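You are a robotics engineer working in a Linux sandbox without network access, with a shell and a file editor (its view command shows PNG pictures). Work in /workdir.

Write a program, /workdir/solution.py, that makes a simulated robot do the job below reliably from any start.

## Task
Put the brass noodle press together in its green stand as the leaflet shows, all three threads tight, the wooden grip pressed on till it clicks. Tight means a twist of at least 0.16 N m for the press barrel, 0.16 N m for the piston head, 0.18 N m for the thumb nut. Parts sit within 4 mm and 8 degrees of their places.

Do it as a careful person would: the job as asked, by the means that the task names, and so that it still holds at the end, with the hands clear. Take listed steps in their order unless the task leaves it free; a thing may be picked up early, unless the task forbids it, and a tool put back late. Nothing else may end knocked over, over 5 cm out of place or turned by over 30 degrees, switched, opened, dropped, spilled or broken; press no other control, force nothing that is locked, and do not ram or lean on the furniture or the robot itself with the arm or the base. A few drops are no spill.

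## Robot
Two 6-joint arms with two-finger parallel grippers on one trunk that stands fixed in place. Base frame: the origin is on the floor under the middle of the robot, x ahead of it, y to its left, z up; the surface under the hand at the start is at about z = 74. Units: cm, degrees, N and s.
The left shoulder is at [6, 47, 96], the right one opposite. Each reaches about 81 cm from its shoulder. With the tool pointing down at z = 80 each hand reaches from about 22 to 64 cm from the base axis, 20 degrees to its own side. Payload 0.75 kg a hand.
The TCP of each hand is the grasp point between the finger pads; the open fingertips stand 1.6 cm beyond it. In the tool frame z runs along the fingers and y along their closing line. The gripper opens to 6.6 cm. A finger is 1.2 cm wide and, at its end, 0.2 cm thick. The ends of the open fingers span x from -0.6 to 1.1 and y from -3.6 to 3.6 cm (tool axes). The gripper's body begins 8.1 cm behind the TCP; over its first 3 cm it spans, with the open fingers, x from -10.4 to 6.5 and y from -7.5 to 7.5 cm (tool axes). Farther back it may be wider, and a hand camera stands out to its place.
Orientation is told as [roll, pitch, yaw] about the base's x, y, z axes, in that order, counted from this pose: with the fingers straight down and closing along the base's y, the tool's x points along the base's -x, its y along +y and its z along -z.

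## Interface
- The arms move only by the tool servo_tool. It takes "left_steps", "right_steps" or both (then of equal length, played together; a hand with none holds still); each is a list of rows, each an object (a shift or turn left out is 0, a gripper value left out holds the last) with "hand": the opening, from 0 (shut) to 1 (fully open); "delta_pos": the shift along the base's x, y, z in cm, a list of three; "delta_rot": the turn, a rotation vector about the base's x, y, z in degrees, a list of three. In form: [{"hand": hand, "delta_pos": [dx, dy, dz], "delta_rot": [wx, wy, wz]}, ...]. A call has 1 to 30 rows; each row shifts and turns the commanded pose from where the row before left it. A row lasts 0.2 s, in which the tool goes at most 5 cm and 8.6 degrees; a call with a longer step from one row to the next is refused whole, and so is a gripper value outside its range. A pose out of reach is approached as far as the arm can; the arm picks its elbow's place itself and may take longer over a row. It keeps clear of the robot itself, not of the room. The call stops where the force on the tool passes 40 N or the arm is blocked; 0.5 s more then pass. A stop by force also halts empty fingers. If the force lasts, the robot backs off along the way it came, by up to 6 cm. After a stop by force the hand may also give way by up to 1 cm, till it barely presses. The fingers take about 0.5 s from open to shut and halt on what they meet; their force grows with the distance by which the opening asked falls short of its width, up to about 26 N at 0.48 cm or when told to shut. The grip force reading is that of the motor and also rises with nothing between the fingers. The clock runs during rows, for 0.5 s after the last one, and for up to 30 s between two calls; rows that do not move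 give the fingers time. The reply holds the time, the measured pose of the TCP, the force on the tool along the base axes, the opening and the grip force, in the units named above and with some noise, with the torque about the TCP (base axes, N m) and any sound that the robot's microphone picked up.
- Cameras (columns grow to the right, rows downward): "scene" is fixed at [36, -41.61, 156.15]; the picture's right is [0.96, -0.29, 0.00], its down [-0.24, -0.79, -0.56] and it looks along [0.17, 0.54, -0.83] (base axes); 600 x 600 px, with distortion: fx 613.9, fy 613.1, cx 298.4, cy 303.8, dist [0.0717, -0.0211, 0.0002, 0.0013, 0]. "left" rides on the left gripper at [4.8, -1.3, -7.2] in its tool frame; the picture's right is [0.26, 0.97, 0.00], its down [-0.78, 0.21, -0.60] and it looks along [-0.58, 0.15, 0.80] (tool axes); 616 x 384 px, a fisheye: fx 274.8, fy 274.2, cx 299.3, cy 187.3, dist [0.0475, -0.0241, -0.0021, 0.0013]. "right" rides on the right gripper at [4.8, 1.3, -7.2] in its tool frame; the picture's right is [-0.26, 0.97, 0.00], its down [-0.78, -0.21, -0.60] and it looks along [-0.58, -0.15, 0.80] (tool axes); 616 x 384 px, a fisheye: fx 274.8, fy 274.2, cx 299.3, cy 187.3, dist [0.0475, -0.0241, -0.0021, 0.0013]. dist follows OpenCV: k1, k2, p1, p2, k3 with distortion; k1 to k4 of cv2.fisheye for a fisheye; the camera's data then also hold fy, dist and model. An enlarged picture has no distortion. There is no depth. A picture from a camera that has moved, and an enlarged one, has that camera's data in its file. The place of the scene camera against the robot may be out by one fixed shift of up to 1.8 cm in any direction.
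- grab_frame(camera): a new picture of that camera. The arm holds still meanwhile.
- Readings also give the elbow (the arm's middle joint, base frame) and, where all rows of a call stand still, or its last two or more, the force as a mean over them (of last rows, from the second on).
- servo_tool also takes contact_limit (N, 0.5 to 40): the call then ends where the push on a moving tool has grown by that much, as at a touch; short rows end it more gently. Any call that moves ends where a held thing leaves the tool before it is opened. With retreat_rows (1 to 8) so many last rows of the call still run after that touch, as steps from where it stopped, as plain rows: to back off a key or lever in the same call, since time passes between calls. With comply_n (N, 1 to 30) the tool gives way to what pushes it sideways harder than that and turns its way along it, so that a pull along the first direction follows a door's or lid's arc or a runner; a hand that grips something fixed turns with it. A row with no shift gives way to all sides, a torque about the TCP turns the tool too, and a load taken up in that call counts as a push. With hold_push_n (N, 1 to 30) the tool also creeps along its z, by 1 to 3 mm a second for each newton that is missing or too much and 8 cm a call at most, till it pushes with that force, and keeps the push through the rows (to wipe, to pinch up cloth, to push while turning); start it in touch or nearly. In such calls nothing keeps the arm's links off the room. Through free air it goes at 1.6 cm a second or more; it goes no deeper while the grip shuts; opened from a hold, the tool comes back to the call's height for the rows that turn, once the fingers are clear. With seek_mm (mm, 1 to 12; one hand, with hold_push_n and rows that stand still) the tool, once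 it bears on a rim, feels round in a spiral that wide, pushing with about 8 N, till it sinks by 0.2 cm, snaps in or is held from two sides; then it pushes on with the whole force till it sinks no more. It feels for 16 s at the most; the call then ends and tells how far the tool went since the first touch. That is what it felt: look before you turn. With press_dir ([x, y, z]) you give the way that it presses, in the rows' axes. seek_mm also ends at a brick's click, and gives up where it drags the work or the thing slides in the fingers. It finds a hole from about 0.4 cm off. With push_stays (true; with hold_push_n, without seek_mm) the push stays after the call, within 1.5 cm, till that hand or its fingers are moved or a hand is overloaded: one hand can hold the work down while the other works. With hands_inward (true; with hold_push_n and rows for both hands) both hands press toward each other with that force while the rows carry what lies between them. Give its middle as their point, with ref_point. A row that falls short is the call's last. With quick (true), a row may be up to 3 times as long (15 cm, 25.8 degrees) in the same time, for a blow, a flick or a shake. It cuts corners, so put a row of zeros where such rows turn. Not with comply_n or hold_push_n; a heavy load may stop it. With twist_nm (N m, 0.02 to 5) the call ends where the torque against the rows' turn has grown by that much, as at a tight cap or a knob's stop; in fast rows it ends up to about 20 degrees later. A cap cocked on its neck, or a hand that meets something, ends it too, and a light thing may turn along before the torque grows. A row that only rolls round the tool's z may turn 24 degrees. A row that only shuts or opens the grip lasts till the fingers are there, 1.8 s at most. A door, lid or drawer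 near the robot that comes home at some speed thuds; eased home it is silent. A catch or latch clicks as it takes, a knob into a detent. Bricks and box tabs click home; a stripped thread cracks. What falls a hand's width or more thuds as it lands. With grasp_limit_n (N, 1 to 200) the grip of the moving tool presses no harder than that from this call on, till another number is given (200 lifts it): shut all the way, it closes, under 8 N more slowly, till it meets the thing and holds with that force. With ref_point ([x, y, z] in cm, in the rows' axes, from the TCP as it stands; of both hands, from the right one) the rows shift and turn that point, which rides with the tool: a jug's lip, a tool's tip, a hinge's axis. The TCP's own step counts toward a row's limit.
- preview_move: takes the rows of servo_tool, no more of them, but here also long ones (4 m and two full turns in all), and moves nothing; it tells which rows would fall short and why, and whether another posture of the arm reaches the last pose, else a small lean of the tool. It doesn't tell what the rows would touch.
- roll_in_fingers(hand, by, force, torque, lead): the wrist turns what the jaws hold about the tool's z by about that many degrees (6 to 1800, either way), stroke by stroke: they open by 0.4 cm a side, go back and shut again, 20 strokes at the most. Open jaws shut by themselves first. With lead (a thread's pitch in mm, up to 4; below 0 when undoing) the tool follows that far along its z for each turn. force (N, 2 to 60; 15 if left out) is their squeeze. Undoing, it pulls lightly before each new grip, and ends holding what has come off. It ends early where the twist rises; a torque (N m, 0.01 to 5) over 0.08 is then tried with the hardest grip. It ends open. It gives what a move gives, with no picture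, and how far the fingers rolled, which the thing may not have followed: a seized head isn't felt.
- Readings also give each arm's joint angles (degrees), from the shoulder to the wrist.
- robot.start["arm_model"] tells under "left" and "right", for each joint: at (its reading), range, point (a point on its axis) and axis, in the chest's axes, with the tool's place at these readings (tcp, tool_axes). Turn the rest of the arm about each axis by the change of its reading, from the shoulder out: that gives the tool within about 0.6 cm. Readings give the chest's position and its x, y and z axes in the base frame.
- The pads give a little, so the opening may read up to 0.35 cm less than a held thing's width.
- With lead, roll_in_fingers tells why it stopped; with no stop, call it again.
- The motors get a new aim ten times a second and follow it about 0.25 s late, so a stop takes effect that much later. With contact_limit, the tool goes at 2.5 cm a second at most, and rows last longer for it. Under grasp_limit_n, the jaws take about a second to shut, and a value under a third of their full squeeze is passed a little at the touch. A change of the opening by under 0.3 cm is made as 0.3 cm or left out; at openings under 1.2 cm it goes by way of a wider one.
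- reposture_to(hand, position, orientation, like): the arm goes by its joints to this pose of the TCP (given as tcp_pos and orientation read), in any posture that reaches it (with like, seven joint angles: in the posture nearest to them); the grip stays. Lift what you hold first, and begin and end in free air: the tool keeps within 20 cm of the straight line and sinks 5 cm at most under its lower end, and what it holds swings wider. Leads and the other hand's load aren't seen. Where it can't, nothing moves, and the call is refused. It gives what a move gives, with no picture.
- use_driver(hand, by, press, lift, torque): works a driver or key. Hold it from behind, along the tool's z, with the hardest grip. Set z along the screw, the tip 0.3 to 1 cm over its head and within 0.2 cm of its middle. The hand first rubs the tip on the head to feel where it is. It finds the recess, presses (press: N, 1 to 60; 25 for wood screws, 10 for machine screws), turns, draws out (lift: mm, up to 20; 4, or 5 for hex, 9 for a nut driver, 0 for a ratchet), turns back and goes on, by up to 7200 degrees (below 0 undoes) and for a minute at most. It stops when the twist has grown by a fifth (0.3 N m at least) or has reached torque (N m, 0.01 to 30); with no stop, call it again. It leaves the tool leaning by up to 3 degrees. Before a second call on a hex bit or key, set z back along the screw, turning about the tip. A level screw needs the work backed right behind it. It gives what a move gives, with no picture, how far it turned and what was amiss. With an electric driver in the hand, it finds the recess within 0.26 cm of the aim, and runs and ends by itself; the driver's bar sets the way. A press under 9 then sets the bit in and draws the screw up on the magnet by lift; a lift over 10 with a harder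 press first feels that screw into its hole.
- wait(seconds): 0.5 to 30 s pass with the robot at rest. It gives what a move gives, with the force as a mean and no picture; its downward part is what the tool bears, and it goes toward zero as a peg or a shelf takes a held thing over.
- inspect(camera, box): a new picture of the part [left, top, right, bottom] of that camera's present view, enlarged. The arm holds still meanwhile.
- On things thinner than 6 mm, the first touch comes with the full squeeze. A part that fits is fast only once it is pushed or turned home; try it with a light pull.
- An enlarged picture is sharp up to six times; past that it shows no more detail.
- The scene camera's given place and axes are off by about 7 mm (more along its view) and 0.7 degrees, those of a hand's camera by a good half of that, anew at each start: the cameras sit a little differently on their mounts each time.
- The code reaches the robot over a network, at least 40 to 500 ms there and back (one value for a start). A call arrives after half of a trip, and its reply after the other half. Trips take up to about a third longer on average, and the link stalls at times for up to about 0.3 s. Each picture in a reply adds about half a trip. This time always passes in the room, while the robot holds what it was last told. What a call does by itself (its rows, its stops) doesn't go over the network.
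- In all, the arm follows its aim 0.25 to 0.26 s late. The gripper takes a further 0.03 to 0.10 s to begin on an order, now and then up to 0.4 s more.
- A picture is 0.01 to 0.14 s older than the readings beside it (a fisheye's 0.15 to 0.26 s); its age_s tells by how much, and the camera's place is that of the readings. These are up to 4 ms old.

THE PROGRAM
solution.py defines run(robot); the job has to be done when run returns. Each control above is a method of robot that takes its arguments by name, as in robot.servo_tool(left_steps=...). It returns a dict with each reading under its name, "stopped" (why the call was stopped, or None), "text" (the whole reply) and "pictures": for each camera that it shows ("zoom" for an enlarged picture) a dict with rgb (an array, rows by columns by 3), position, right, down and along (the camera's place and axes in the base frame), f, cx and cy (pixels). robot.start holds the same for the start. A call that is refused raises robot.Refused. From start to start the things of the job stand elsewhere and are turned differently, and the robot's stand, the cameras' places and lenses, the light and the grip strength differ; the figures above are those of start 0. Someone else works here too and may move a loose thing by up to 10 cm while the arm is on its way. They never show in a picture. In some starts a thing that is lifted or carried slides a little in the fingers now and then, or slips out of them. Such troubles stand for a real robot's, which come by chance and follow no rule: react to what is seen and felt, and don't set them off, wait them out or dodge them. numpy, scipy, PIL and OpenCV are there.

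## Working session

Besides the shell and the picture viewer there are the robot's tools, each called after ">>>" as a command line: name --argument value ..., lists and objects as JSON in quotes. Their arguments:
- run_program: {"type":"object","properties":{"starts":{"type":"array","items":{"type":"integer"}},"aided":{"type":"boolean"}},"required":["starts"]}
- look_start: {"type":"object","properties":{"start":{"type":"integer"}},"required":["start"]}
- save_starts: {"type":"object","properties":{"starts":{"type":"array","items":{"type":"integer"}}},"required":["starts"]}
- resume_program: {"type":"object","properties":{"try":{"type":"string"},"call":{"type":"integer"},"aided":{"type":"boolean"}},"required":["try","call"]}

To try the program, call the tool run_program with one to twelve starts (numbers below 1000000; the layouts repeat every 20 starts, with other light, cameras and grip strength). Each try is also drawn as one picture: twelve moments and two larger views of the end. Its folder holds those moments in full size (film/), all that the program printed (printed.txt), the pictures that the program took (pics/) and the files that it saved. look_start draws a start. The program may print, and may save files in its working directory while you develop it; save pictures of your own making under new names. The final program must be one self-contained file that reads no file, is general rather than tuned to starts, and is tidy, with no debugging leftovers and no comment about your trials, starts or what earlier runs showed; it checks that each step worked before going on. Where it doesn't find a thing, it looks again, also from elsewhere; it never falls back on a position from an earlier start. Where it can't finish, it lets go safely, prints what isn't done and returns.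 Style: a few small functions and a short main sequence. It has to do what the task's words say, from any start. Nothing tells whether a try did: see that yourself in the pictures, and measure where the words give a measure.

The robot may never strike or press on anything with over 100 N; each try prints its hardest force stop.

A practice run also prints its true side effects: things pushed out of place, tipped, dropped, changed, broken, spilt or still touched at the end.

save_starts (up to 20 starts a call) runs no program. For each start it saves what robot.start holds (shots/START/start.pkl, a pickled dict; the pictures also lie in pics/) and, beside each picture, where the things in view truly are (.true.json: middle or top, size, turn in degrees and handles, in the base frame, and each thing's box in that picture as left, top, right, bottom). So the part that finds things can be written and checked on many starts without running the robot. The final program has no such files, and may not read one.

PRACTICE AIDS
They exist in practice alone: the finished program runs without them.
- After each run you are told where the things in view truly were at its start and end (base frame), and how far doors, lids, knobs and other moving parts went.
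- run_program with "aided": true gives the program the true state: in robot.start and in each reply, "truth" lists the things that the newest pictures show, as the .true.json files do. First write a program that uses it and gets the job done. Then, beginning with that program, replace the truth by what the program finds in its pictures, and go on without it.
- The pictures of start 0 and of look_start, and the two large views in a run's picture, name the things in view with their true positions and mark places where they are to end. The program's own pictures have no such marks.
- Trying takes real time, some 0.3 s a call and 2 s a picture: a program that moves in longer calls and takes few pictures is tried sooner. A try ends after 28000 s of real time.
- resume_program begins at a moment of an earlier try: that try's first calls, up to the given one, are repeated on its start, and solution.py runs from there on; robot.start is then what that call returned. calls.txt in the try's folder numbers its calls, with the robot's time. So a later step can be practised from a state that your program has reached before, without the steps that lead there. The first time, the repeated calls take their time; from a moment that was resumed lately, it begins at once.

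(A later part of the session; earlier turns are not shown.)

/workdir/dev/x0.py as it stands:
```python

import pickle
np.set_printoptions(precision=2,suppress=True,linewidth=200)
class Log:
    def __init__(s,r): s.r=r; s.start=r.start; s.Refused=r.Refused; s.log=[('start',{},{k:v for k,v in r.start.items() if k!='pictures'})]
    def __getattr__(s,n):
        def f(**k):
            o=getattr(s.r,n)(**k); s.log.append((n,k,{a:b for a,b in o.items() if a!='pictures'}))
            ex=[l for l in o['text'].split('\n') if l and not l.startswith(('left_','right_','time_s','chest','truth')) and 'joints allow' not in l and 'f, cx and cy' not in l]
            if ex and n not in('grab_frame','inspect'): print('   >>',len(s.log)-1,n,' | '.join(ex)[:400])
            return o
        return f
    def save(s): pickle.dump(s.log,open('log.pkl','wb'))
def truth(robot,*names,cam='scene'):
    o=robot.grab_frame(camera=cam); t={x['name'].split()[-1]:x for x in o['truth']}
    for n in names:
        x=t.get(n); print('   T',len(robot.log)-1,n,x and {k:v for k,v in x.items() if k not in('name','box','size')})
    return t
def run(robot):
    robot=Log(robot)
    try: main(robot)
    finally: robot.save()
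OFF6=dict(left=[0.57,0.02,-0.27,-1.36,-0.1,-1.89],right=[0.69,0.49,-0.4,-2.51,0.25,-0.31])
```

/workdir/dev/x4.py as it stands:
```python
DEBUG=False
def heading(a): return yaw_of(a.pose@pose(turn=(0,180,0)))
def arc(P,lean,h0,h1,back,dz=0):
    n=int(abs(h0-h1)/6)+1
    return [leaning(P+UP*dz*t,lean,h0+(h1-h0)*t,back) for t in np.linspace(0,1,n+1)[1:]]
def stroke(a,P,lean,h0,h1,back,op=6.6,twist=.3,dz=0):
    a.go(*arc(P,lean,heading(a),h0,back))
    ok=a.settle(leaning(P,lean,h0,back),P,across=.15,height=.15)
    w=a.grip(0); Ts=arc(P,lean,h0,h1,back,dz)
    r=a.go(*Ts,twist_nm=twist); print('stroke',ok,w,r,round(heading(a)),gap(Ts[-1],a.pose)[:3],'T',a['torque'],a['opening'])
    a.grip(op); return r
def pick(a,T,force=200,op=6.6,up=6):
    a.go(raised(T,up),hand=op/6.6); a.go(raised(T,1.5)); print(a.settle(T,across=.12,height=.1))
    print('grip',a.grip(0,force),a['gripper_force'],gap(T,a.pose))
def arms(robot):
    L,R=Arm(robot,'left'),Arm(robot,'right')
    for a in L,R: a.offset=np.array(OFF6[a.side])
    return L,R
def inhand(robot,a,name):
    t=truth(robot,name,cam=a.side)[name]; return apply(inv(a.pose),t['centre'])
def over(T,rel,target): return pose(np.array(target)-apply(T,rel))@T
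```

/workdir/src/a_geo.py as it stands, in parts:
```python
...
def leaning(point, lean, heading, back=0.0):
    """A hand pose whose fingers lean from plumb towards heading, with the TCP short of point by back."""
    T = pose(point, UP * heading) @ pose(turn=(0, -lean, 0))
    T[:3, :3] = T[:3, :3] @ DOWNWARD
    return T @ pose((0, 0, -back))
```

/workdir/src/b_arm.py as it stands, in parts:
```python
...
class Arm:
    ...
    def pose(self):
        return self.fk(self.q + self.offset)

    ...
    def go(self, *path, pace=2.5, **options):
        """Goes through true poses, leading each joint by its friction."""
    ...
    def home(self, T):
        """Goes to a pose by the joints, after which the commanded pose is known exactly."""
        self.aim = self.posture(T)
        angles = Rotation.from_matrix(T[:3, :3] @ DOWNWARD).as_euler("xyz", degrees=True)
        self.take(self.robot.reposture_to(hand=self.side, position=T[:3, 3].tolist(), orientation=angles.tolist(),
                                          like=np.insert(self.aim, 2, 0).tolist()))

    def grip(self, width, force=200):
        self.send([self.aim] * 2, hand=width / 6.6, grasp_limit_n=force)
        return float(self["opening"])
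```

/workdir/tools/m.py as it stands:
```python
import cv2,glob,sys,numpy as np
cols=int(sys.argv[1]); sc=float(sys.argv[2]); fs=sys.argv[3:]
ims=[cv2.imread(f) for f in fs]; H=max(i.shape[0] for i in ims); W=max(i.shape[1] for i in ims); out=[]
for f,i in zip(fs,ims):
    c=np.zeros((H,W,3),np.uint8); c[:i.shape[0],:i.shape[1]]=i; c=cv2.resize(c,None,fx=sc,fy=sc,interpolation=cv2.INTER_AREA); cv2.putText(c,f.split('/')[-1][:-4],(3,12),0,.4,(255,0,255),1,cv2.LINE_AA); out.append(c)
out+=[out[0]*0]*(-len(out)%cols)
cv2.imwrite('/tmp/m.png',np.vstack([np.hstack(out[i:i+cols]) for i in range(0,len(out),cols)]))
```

View /tmp/m.png

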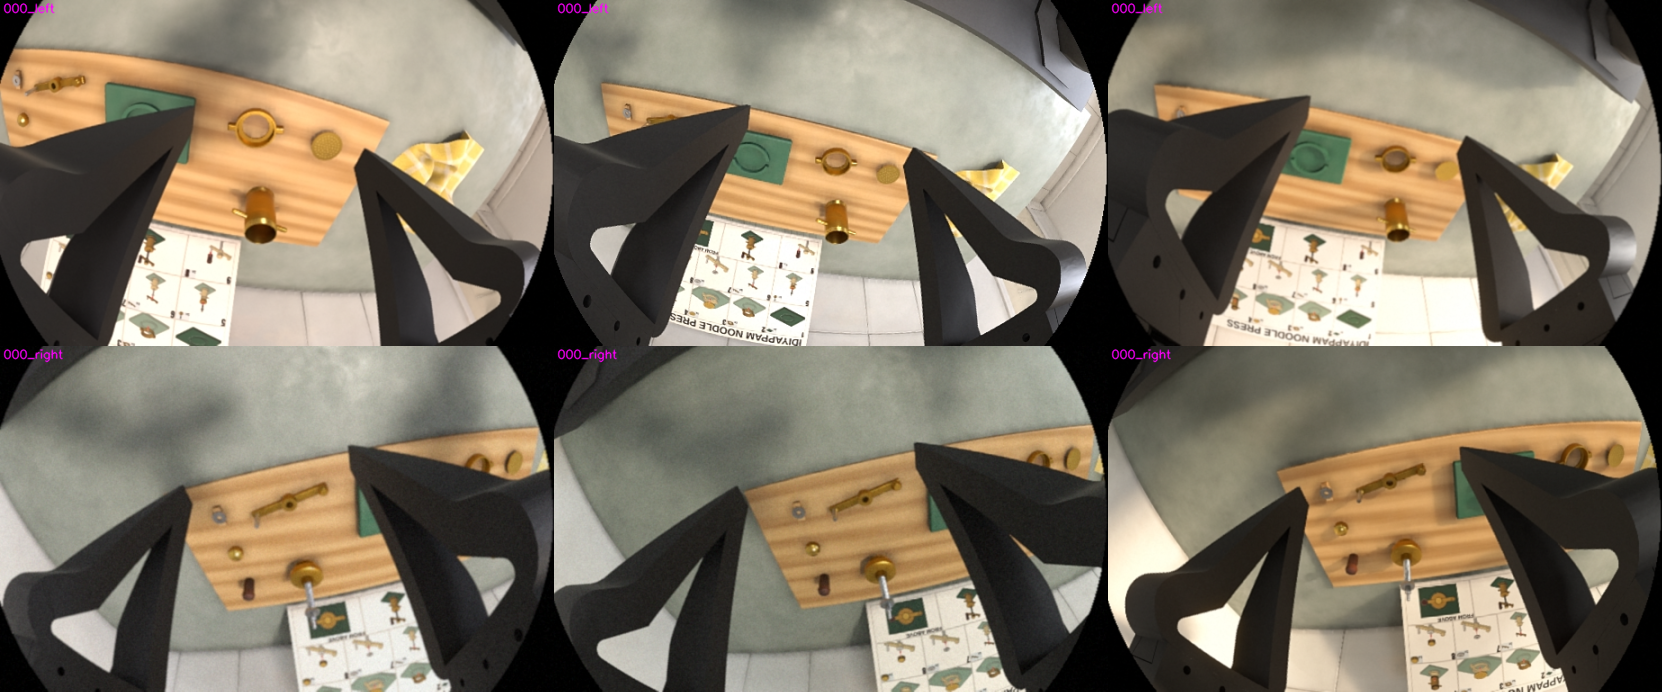

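```bash
cd /workdir; cat > dev/x5.py <<'EOF'
DEBUG=False
def main(robot):
    L,R=arms(robot); out=[]
    R.home(leaning((38,-12,96),0,0)); L.home(leaning((38,10,99),68,-88))
    for T,w in((leaning((38,-12,96),0,0),6.6),(leaning((38,-12,96),0,90),6.6),(leaning((38,-12,96),0,90),2.4),(leaning((38,-12,96),0,45),2.4),(leaning((38,-12,96),0,0),2.4)):
        R.go(T); R.grip(w)
        for cam,box in(('left',[190,0,430,240]),('right',[116,0,500,384])):
            o=robot.inspect(camera=cam,box=box); p=o['pictures']['zoom']; a=L if cam=='left' else R
            C=pose(p['position']); C[:3,:3]=np.array([p['right'],p['down'],p['along']]).T
            out.append((cam,p,a.pose@inv(a.read)@C,R.pose,float(R['opening'])))
    pickle.dump(out,open('fing.pkl','wb'))
EOF
cat src/a_geo.py src/b_arm.py dev/x0.py dev/x4.py dev/x5.py > solution.py
```

```text
(no output)
```

>>> run_program --starts '[6]' --aided true

```text
start 6: the program ran to its end; ended at 25 s after 22 calls; force stops 0; side effects: none; picture: runs/028_start6/film.png
truly, at the start (base frame, cm): lugged ring middle [48.1, 20.0, 75.6], turned -80.0 degrees; noodle disc middle [48.1, 31.0, 76.0], turned -90.0 degrees; press crank middle [47.1, -13.2, 76.7], turned -78.0 degrees; steel washer middle [47.1, -24.0, 75.8], turned -90.0 degrees; press barrel middle [61.1, 24.0, 79.1], turned -105.0 degrees; piston head middle [62.1, -13.0, 81.3], turned -90.0 degrees; thumb nut middle [55.1, -24.0, 75.8], turned -90.0 degrees; crank grip middle [63.1, -24.0, 77.1], turned -90.0 degrees; press stand middle [51.1, 4.0, 75.9], turned -90.0 degrees; press board middle [57.1, 4.0, 74.9], turned -90.0 degrees
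truly, at the end (base frame, cm): lugged ring middle [48.1, 20.0, 75.6], turned -80.0 degrees; noodle disc middle [48.1, 31.0, 76.0], turned -90.0 degrees; press crank middle [47.1, -13.2, 76.7], turned -78.0 degrees; steel washer middle [47.1, -24.0, 75.8], turned -90.0 degrees; press barrel middle [61.1, 24.0, 79.1], turned -105.0 degrees; piston head middle [62.1, -13.0, 81.3], turned -90.0 degrees; thumb nut middle [55.1, -24.0, 75.8], turned -90.0 degrees; crank grip middle [63.1, -24.0, 77.1], turned -90.0 degrees; press stand middle [51.1, 4.0, 75.9], turned -90.0 degrees; press board middle [57.1, 4.0, 74.9], turned -90.0 degrees
```

```bash
cd /workdir; python3 tools/m.py 4 0.7 $(ls runs/028_start6/pics/*zoom.png)
```

```text
(no output)
```

View /tmp/m.png

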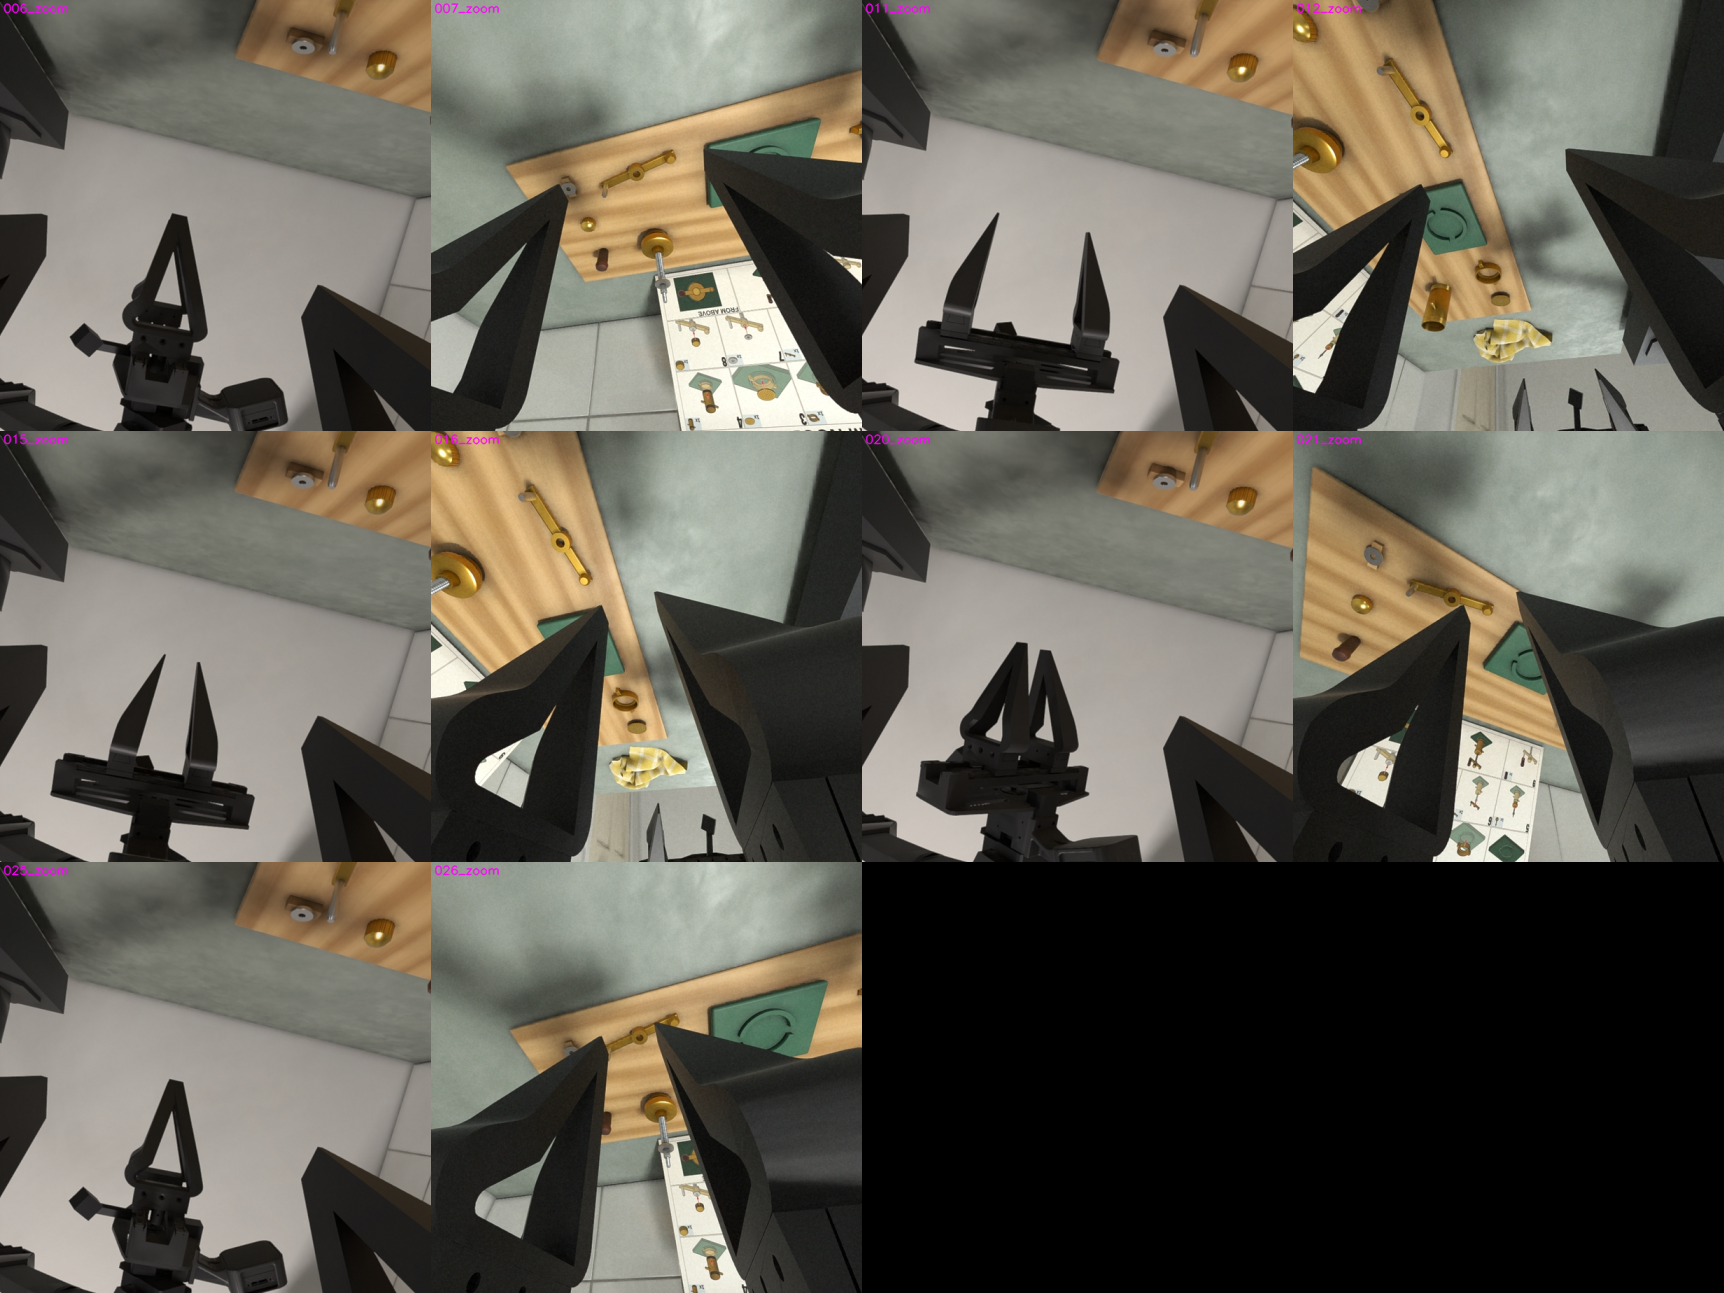

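```bash
cd /workdir && ls . src dev tools runs shots | head -150 && cat src/a_geo.py src/b_arm.py
```

```text
.:
dev
pics
runs
shots
solution.py
src
start0
tools

dev:
D.pkl
an1.py
an2.py
an3.py
base0.py
e1.py
e2.py
e3.py
e4.py
e5.py
err.pkl
err1.py
err2.py
fr1.py
fr2.py
fr3.py
geo1.py
geo2.py
geo3.py
kin0.py
reach.py
vis0.py
x0.py
x1.py
x2.py
x3.py
x4.py
x5.py
x6.py

runs:
002_start8
003_start8
003_start9
004_start1
005_start1
006_start3
006_start5
006_start6
007_start3
008_start3
009_start6
010_start6
011_start6
012_start6
013_start6
014_start6
015_start6
016_start6
017_start6
018_start6
019_start6
020_start6
021_start6
022_start6
023_start6
024_start6
025_start6
026_start6
027_start6
028_start6

shots:
0
1
10
11
12
13
14
15
16
17
18
19
2
3
4
5
6
7
8
9

src:
a_geo.py
b_arm.py

tools:
m.py
mont.py
plot.py
import cv2
import numpy as np
from numpy.linalg import inv, norm
from scipy.spatial.transform import Rotation

UP = np.array([0.0, 0.0, 1.0])
DOWNWARD = np.diag([-1.0, 1.0, -1.0])


class Trouble(Exception):
    """A step could not be done."""


# ---------------------------------------------------------------- poses (cm, degrees)

def pose(place=(0, 0, 0), turn=(0, 0, 0)):
    T = np.eye(4)
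    T[:3, :3] = Rotation.from_rotvec(np.array(turn, float), degrees=True).as_matrix()
    T[:3, 3] = place
    return T


def turn_of(T):
    return Rotation.from_matrix(T[:3, :3]).as_rotvec(degrees=True)


def gap(A, B):
    """The shift and the turn, in the outer axes, that lead from pose A to pose B."""
    return np.r_[B[:3, 3] - A[:3, 3], turn_of(B @ inv(A))]


def moved(T, step):
    return pose(T[:3, 3] + step[:3], step[3:]) @ pose(-T[:3, 3]) @ T


def raised(T, dz):
    return pose(UP * dz) @ T


def apply(T, points):
    return np.asarray(points, float) @ T[:3, :3].T + T[:3, 3]


def unit(v):
    return v / np.maximum(norm(v, axis=-1, keepdims=True), 1e-9)


def wrap(angle, period=360):
    return (angle + period / 2) % period - period / 2


def yaw_of(T):
    return np.degrees(np.arctan2(T[1, 0], T[0, 0]))


def tilt_of(T):
    return np.degrees(np.arccos(np.clip(T[2, 2], -1, 1)))


def leaning(point, lean, heading, back=0.0):
    """A hand pose whose fingers lean from plumb towards heading, with the TCP short of point by back."""
    T = pose(point, UP * heading) @ pose(turn=(0, -lean, 0))
    T[:3, :3] = T[:3, :3] @ DOWNWARD
    return T @ pose((0, 0, -back))


# ---------------------------------------------------------------- the arms

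class Arm:
    """One arm, steered in true coordinates: joint offsets and joint friction are allowed for."""

    JOINTS = [0, 1, 3, 4, 5, 6]

    def __init__(self, robot, side):
        self.robot, self.side = robot, side
        model, chest = robot.start["arm_model"][side], np.array(robot.start["chest position"])
        self.rest = np.array(model["at"])[self.JOINTS]
        self.points = np.array(model["point"])[self.JOINTS] + chest
        self.axes = unit(np.array(model["axis"])[self.JOINTS])
        self.tool = pose(model["tcp"] + chest, turn_of(np.array(model["tool_axes"]).T))
        self.offset = np.zeros(6)                               # true joint angle minus reading
        self.play = np.array([0.2, 0.8, 0.5, 0.15, 0.2, 0.15])  # how far friction lets a joint trail
        self.sag = np.array([0, -1.2, -0.5, 0, -0.3, 0])                            # aim minus reading, without friction
        self.take(robot.start)
        self.aim = self.q.copy()

    def fk(self, q, jacobian=False):
        T, axes, points = np.eye(4), [], []
        turns = Rotation.from_rotvec(self.axes * (q - self.rest)[:, None], degrees=True).as_matrix()
        for R, axis, point in zip(turns, self.axes, self.points):
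            axes.append(T[:3, :3] @ axis)
            points.append(apply(T, point))
            T = T @ np.vstack([np.c_[R, point - R @ point], [0, 0, 0, 1]])
        T = T @ self.tool
        if not jacobian:
            return T
        return T, np.c_[np.radians(np.cross(axes, T[:3, 3] - np.array(points))), axes].T

    def ik(self, T, q):
        q = np.array(q, float)
        for _ in range(40):
            now, J = self.fk(q, True)
            miss = gap(now, T)
            if norm(miss) < 1e-3:
                break
            step = np.linalg.solve(J.T @ J + 1e-4 * np.eye(6), J.T @ miss)
            q += step / max(1, np.abs(step).max() / 15)
            q[2] = max(q[2], 15)                                # the elbow stays up
        return q

    def take(self, reply):
        self.reply = reply
        self.read = pose(self["tcp_pos"])
        self.read[:3, :3] = Rotation.from_euler("xyz", self["orientation"], degrees=True).as_matrix() @ DOWNWARD
        self.q = self.ik(self.read, self["joint angles"][self.JOINTS])

    def __getitem__(self, reading):
        return np.array(self.reply[f"{self.side}_{reading}"])

    @property
    def pose(self):
        return self.fk(self.q + self.offset)

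    def send(self, aims, hand=None, **options):
        """Plays one row for each set of joint aims; tells whether all of them ran."""
        poses = [self.fk(q) for q in [self.aim, *aims]]
        steps = [gap(a, b) for a, b in zip(poses, poses[1:])]
        rows = [{"delta_pos": s[:3].tolist(), "delta_rot": s[3:].tolist()} for s in steps]
        if hand is not None:
            rows[0]["hand"] = float(hand)
        self.take(self.robot.servo_tool(**{self.side + "_steps": rows}, **options))
        self.aim = aims[-1]
        if self.reply["stopped"]:
            self.aim = self.q + self.sag
        lead = self.aim - self.q
        self.sag = np.clip(self.sag, lead - self.play, lead + self.play)
        return not self.reply["stopped"]

    def go(self, *path, pace=2.5, **options):
        """Goes through true poses, leading each joint by its friction."""
        q, aims, lead = self.q, [], self.aim - self.q - self.sag
        for A, B in zip((self.pose, *path), path):
            way = gap(A, B)
            count = int(max(norm(way[:3]) / pace, norm(way[3:]) / 6.5)) + 1
            for i in range(count):
                step = self.ik(moved(A, way * (i + 1) / count), q + self.offset) - self.offset - q
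                q, lead = q + step, np.clip(lead + 4 * step, -self.play, self.play)
                aims.append(q + self.sag + lead)
        return all(self.send(aims[i:i + 30], **options) for i in range(0, len(aims), 30))

    def nudge(self, step, **options):
        return self.send([self.ik(moved(self.fk(self.aim), np.array(step, float)), self.aim)], **options)

    def settle(self, T, point=None, across=0.1, height=0.1, tries=25):
        """Brings a point that rides with the hand to where pose T puts it, from above and in small steps."""
        carried = inv(T) @ pose(T[:3, 3] if point is None else point)
        for _ in range(tries):
            miss = gap(self.pose @ carried, T @ carried)
            off, askew = norm(miss[:2]), norm(miss[3:]) > 1.3
            if DEBUG: print('      settle', miss, self['force'])
            if off < across and abs(miss[2]) < height and not askew:
                return True
            if miss[2] > height + 0.1:
                self.go(raised(T, 0.4))
                continue
            wait = min(1.5 * max(off - across, 0), max(-miss[2], 0))
            drop = np.clip(0.8 * (miss[2] + wait), -0.8, 0.15)
            self.nudge([*miss[:2], drop, *(miss[3:] * askew * 0.8)])
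        return False

    def posture(self, T):
        """The joint angles for a pose, with the elbow up and the wrist not flipped."""
        x, y, _ = apply(T, (0, 0, -20)) - self.points[1]
        q = self.ik(T, [np.degrees(np.arctan2(y, x)) * self.axes[0, 2], 30, 80, 0, 45, 0])
        return wrap(q if wrap(q[4]) > 0 else q * [1, 1, 1, 1, -1, 1] + [0, 0, 0, 180, 0, 180])

    def home(self, T):
        """Goes to a pose by the joints, after which the commanded pose is known exactly."""
        self.aim = self.posture(T)
        angles = Rotation.from_matrix(T[:3, :3] @ DOWNWARD).as_euler("xyz", degrees=True)
        self.take(self.robot.reposture_to(hand=self.side, position=T[:3, 3].tolist(), orientation=angles.tolist(),
                                          like=np.insert(self.aim, 2, 0).tolist()))

    def grip(self, width, force=200):
        self.send([self.aim] * 2, hand=width / 6.6, grasp_limit_n=force)
        return float(self["opening"])
```

```bash
cd /workdir && cat dev/x0.py dev/x4.py dev/x5.py
```

```text
import pickle
np.set_printoptions(precision=2,suppress=True,linewidth=200)
class Log:
    def __init__(s,r): s.r=r; s.start=r.start; s.Refused=r.Refused; s.log=[('start',{},{k:v for k,v in r.start.items() if k!='pictures'})]
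    def __getattr__(s,n):
        def f(**k):
            o=getattr(s.r,n)(**k); s.log.append((n,k,{a:b for a,b in o.items() if a!='pictures'}))
            ex=[l for l in o['text'].split('\n') if l and not l.startswith(('left_','right_','time_s','chest','truth')) and 'joints allow' not in l and 'f, cx and cy' not in l]
            if ex and n not in('grab_frame','inspect'): print('   >>',len(s.log)-1,n,' | '.join(ex)[:400])
            return o
        return f
    def save(s): pickle.dump(s.log,open('log.pkl','wb'))
def truth(robot,*names,cam='scene'):
    o=robot.grab_frame(camera=cam); t={x['name'].split()[-1]:x for x in o['truth']}
    for n in names:
        x=t.get(n); print('   T',len(robot.log)-1,n,x and {k:v for k,v in x.items() if k not in('name','box','size')})
    return t
def run(robot):
    robot=Log(robot)
    try: main(robot)
    finally: robot.save()
OFF6=dict(left=[0.57,0.02,-0.27,-1.36,-0.1,-1.89],right=[0.69,0.49,-0.4,-2.51,0.25,-0.31])
DEBUG=False
def heading(a): return yaw_of(a.pose@pose(turn=(0,180,0)))
def arc(P,lean,h0,h1,back,dz=0):
    n=int(abs(h0-h1)/6)+1
    return [leaning(P+UP*dz*t,lean,h0+(h1-h0)*t,back) for t in np.linspace(0,1,n+1)[1:]]
def stroke(a,P,lean,h0,h1,back,op=6.6,twist=.3,dz=0):
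    a.go(*arc(P,lean,heading(a),h0,back))
    ok=a.settle(leaning(P,lean,h0,back),P,across=.15,height=.15)
    w=a.grip(0); Ts=arc(P,lean,h0,h1,back,dz)
    r=a.go(*Ts,twist_nm=twist); print('stroke',ok,w,r,round(heading(a)),gap(Ts[-1],a.pose)[:3],'T',a['torque'],a['opening'])
    a.grip(op); return r
def pick(a,T,force=200,op=6.6,up=6):
    a.go(raised(T,up),hand=op/6.6); a.go(raised(T,1.5)); print(a.settle(T,across=.12,height=.1))
    print('grip',a.grip(0,force),a['gripper_force'],gap(T,a.pose))
def arms(robot):
    L,R=Arm(robot,'left'),Arm(robot,'right')
    for a in L,R: a.offset=np.array(OFF6[a.side])
    return L,R
def inhand(robot,a,name):
    t=truth(robot,name,cam=a.side)[name]; return apply(inv(a.pose),t['centre'])
def over(T,rel,target): return pose(np.array(target)-apply(T,rel))@T
DEBUG=False
def main(robot):
    L,R=arms(robot); out=[]
    R.home(leaning((38,-12,96),0,0)); L.home(leaning((38,10,99),68,-88))
    for T,w in((leaning((38,-12,96),0,0),6.6),(leaning((38,-12,96),0,90),6.6),(leaning((38,-12,96),0,90),2.4),(leaning((38,-12,96),0,45),2.4),(leaning((38,-12,96),0,0),2.4)):
        R.go(T); R.grip(w)
        for cam,box in(('left',[190,0,430,240]),('right',[116,0,500,384])):
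            o=robot.inspect(camera=cam,box=box); p=o['pictures']['zoom']; a=L if cam=='left' else R
            C=pose(p['position']); C[:3,:3]=np.array([p['right'],p['down'],p['along']]).T
            out.append((cam,p,a.pose@inv(a.read)@C,R.pose,float(R['opening'])))
    pickle.dump(out,open('fing.pkl','wb'))
```

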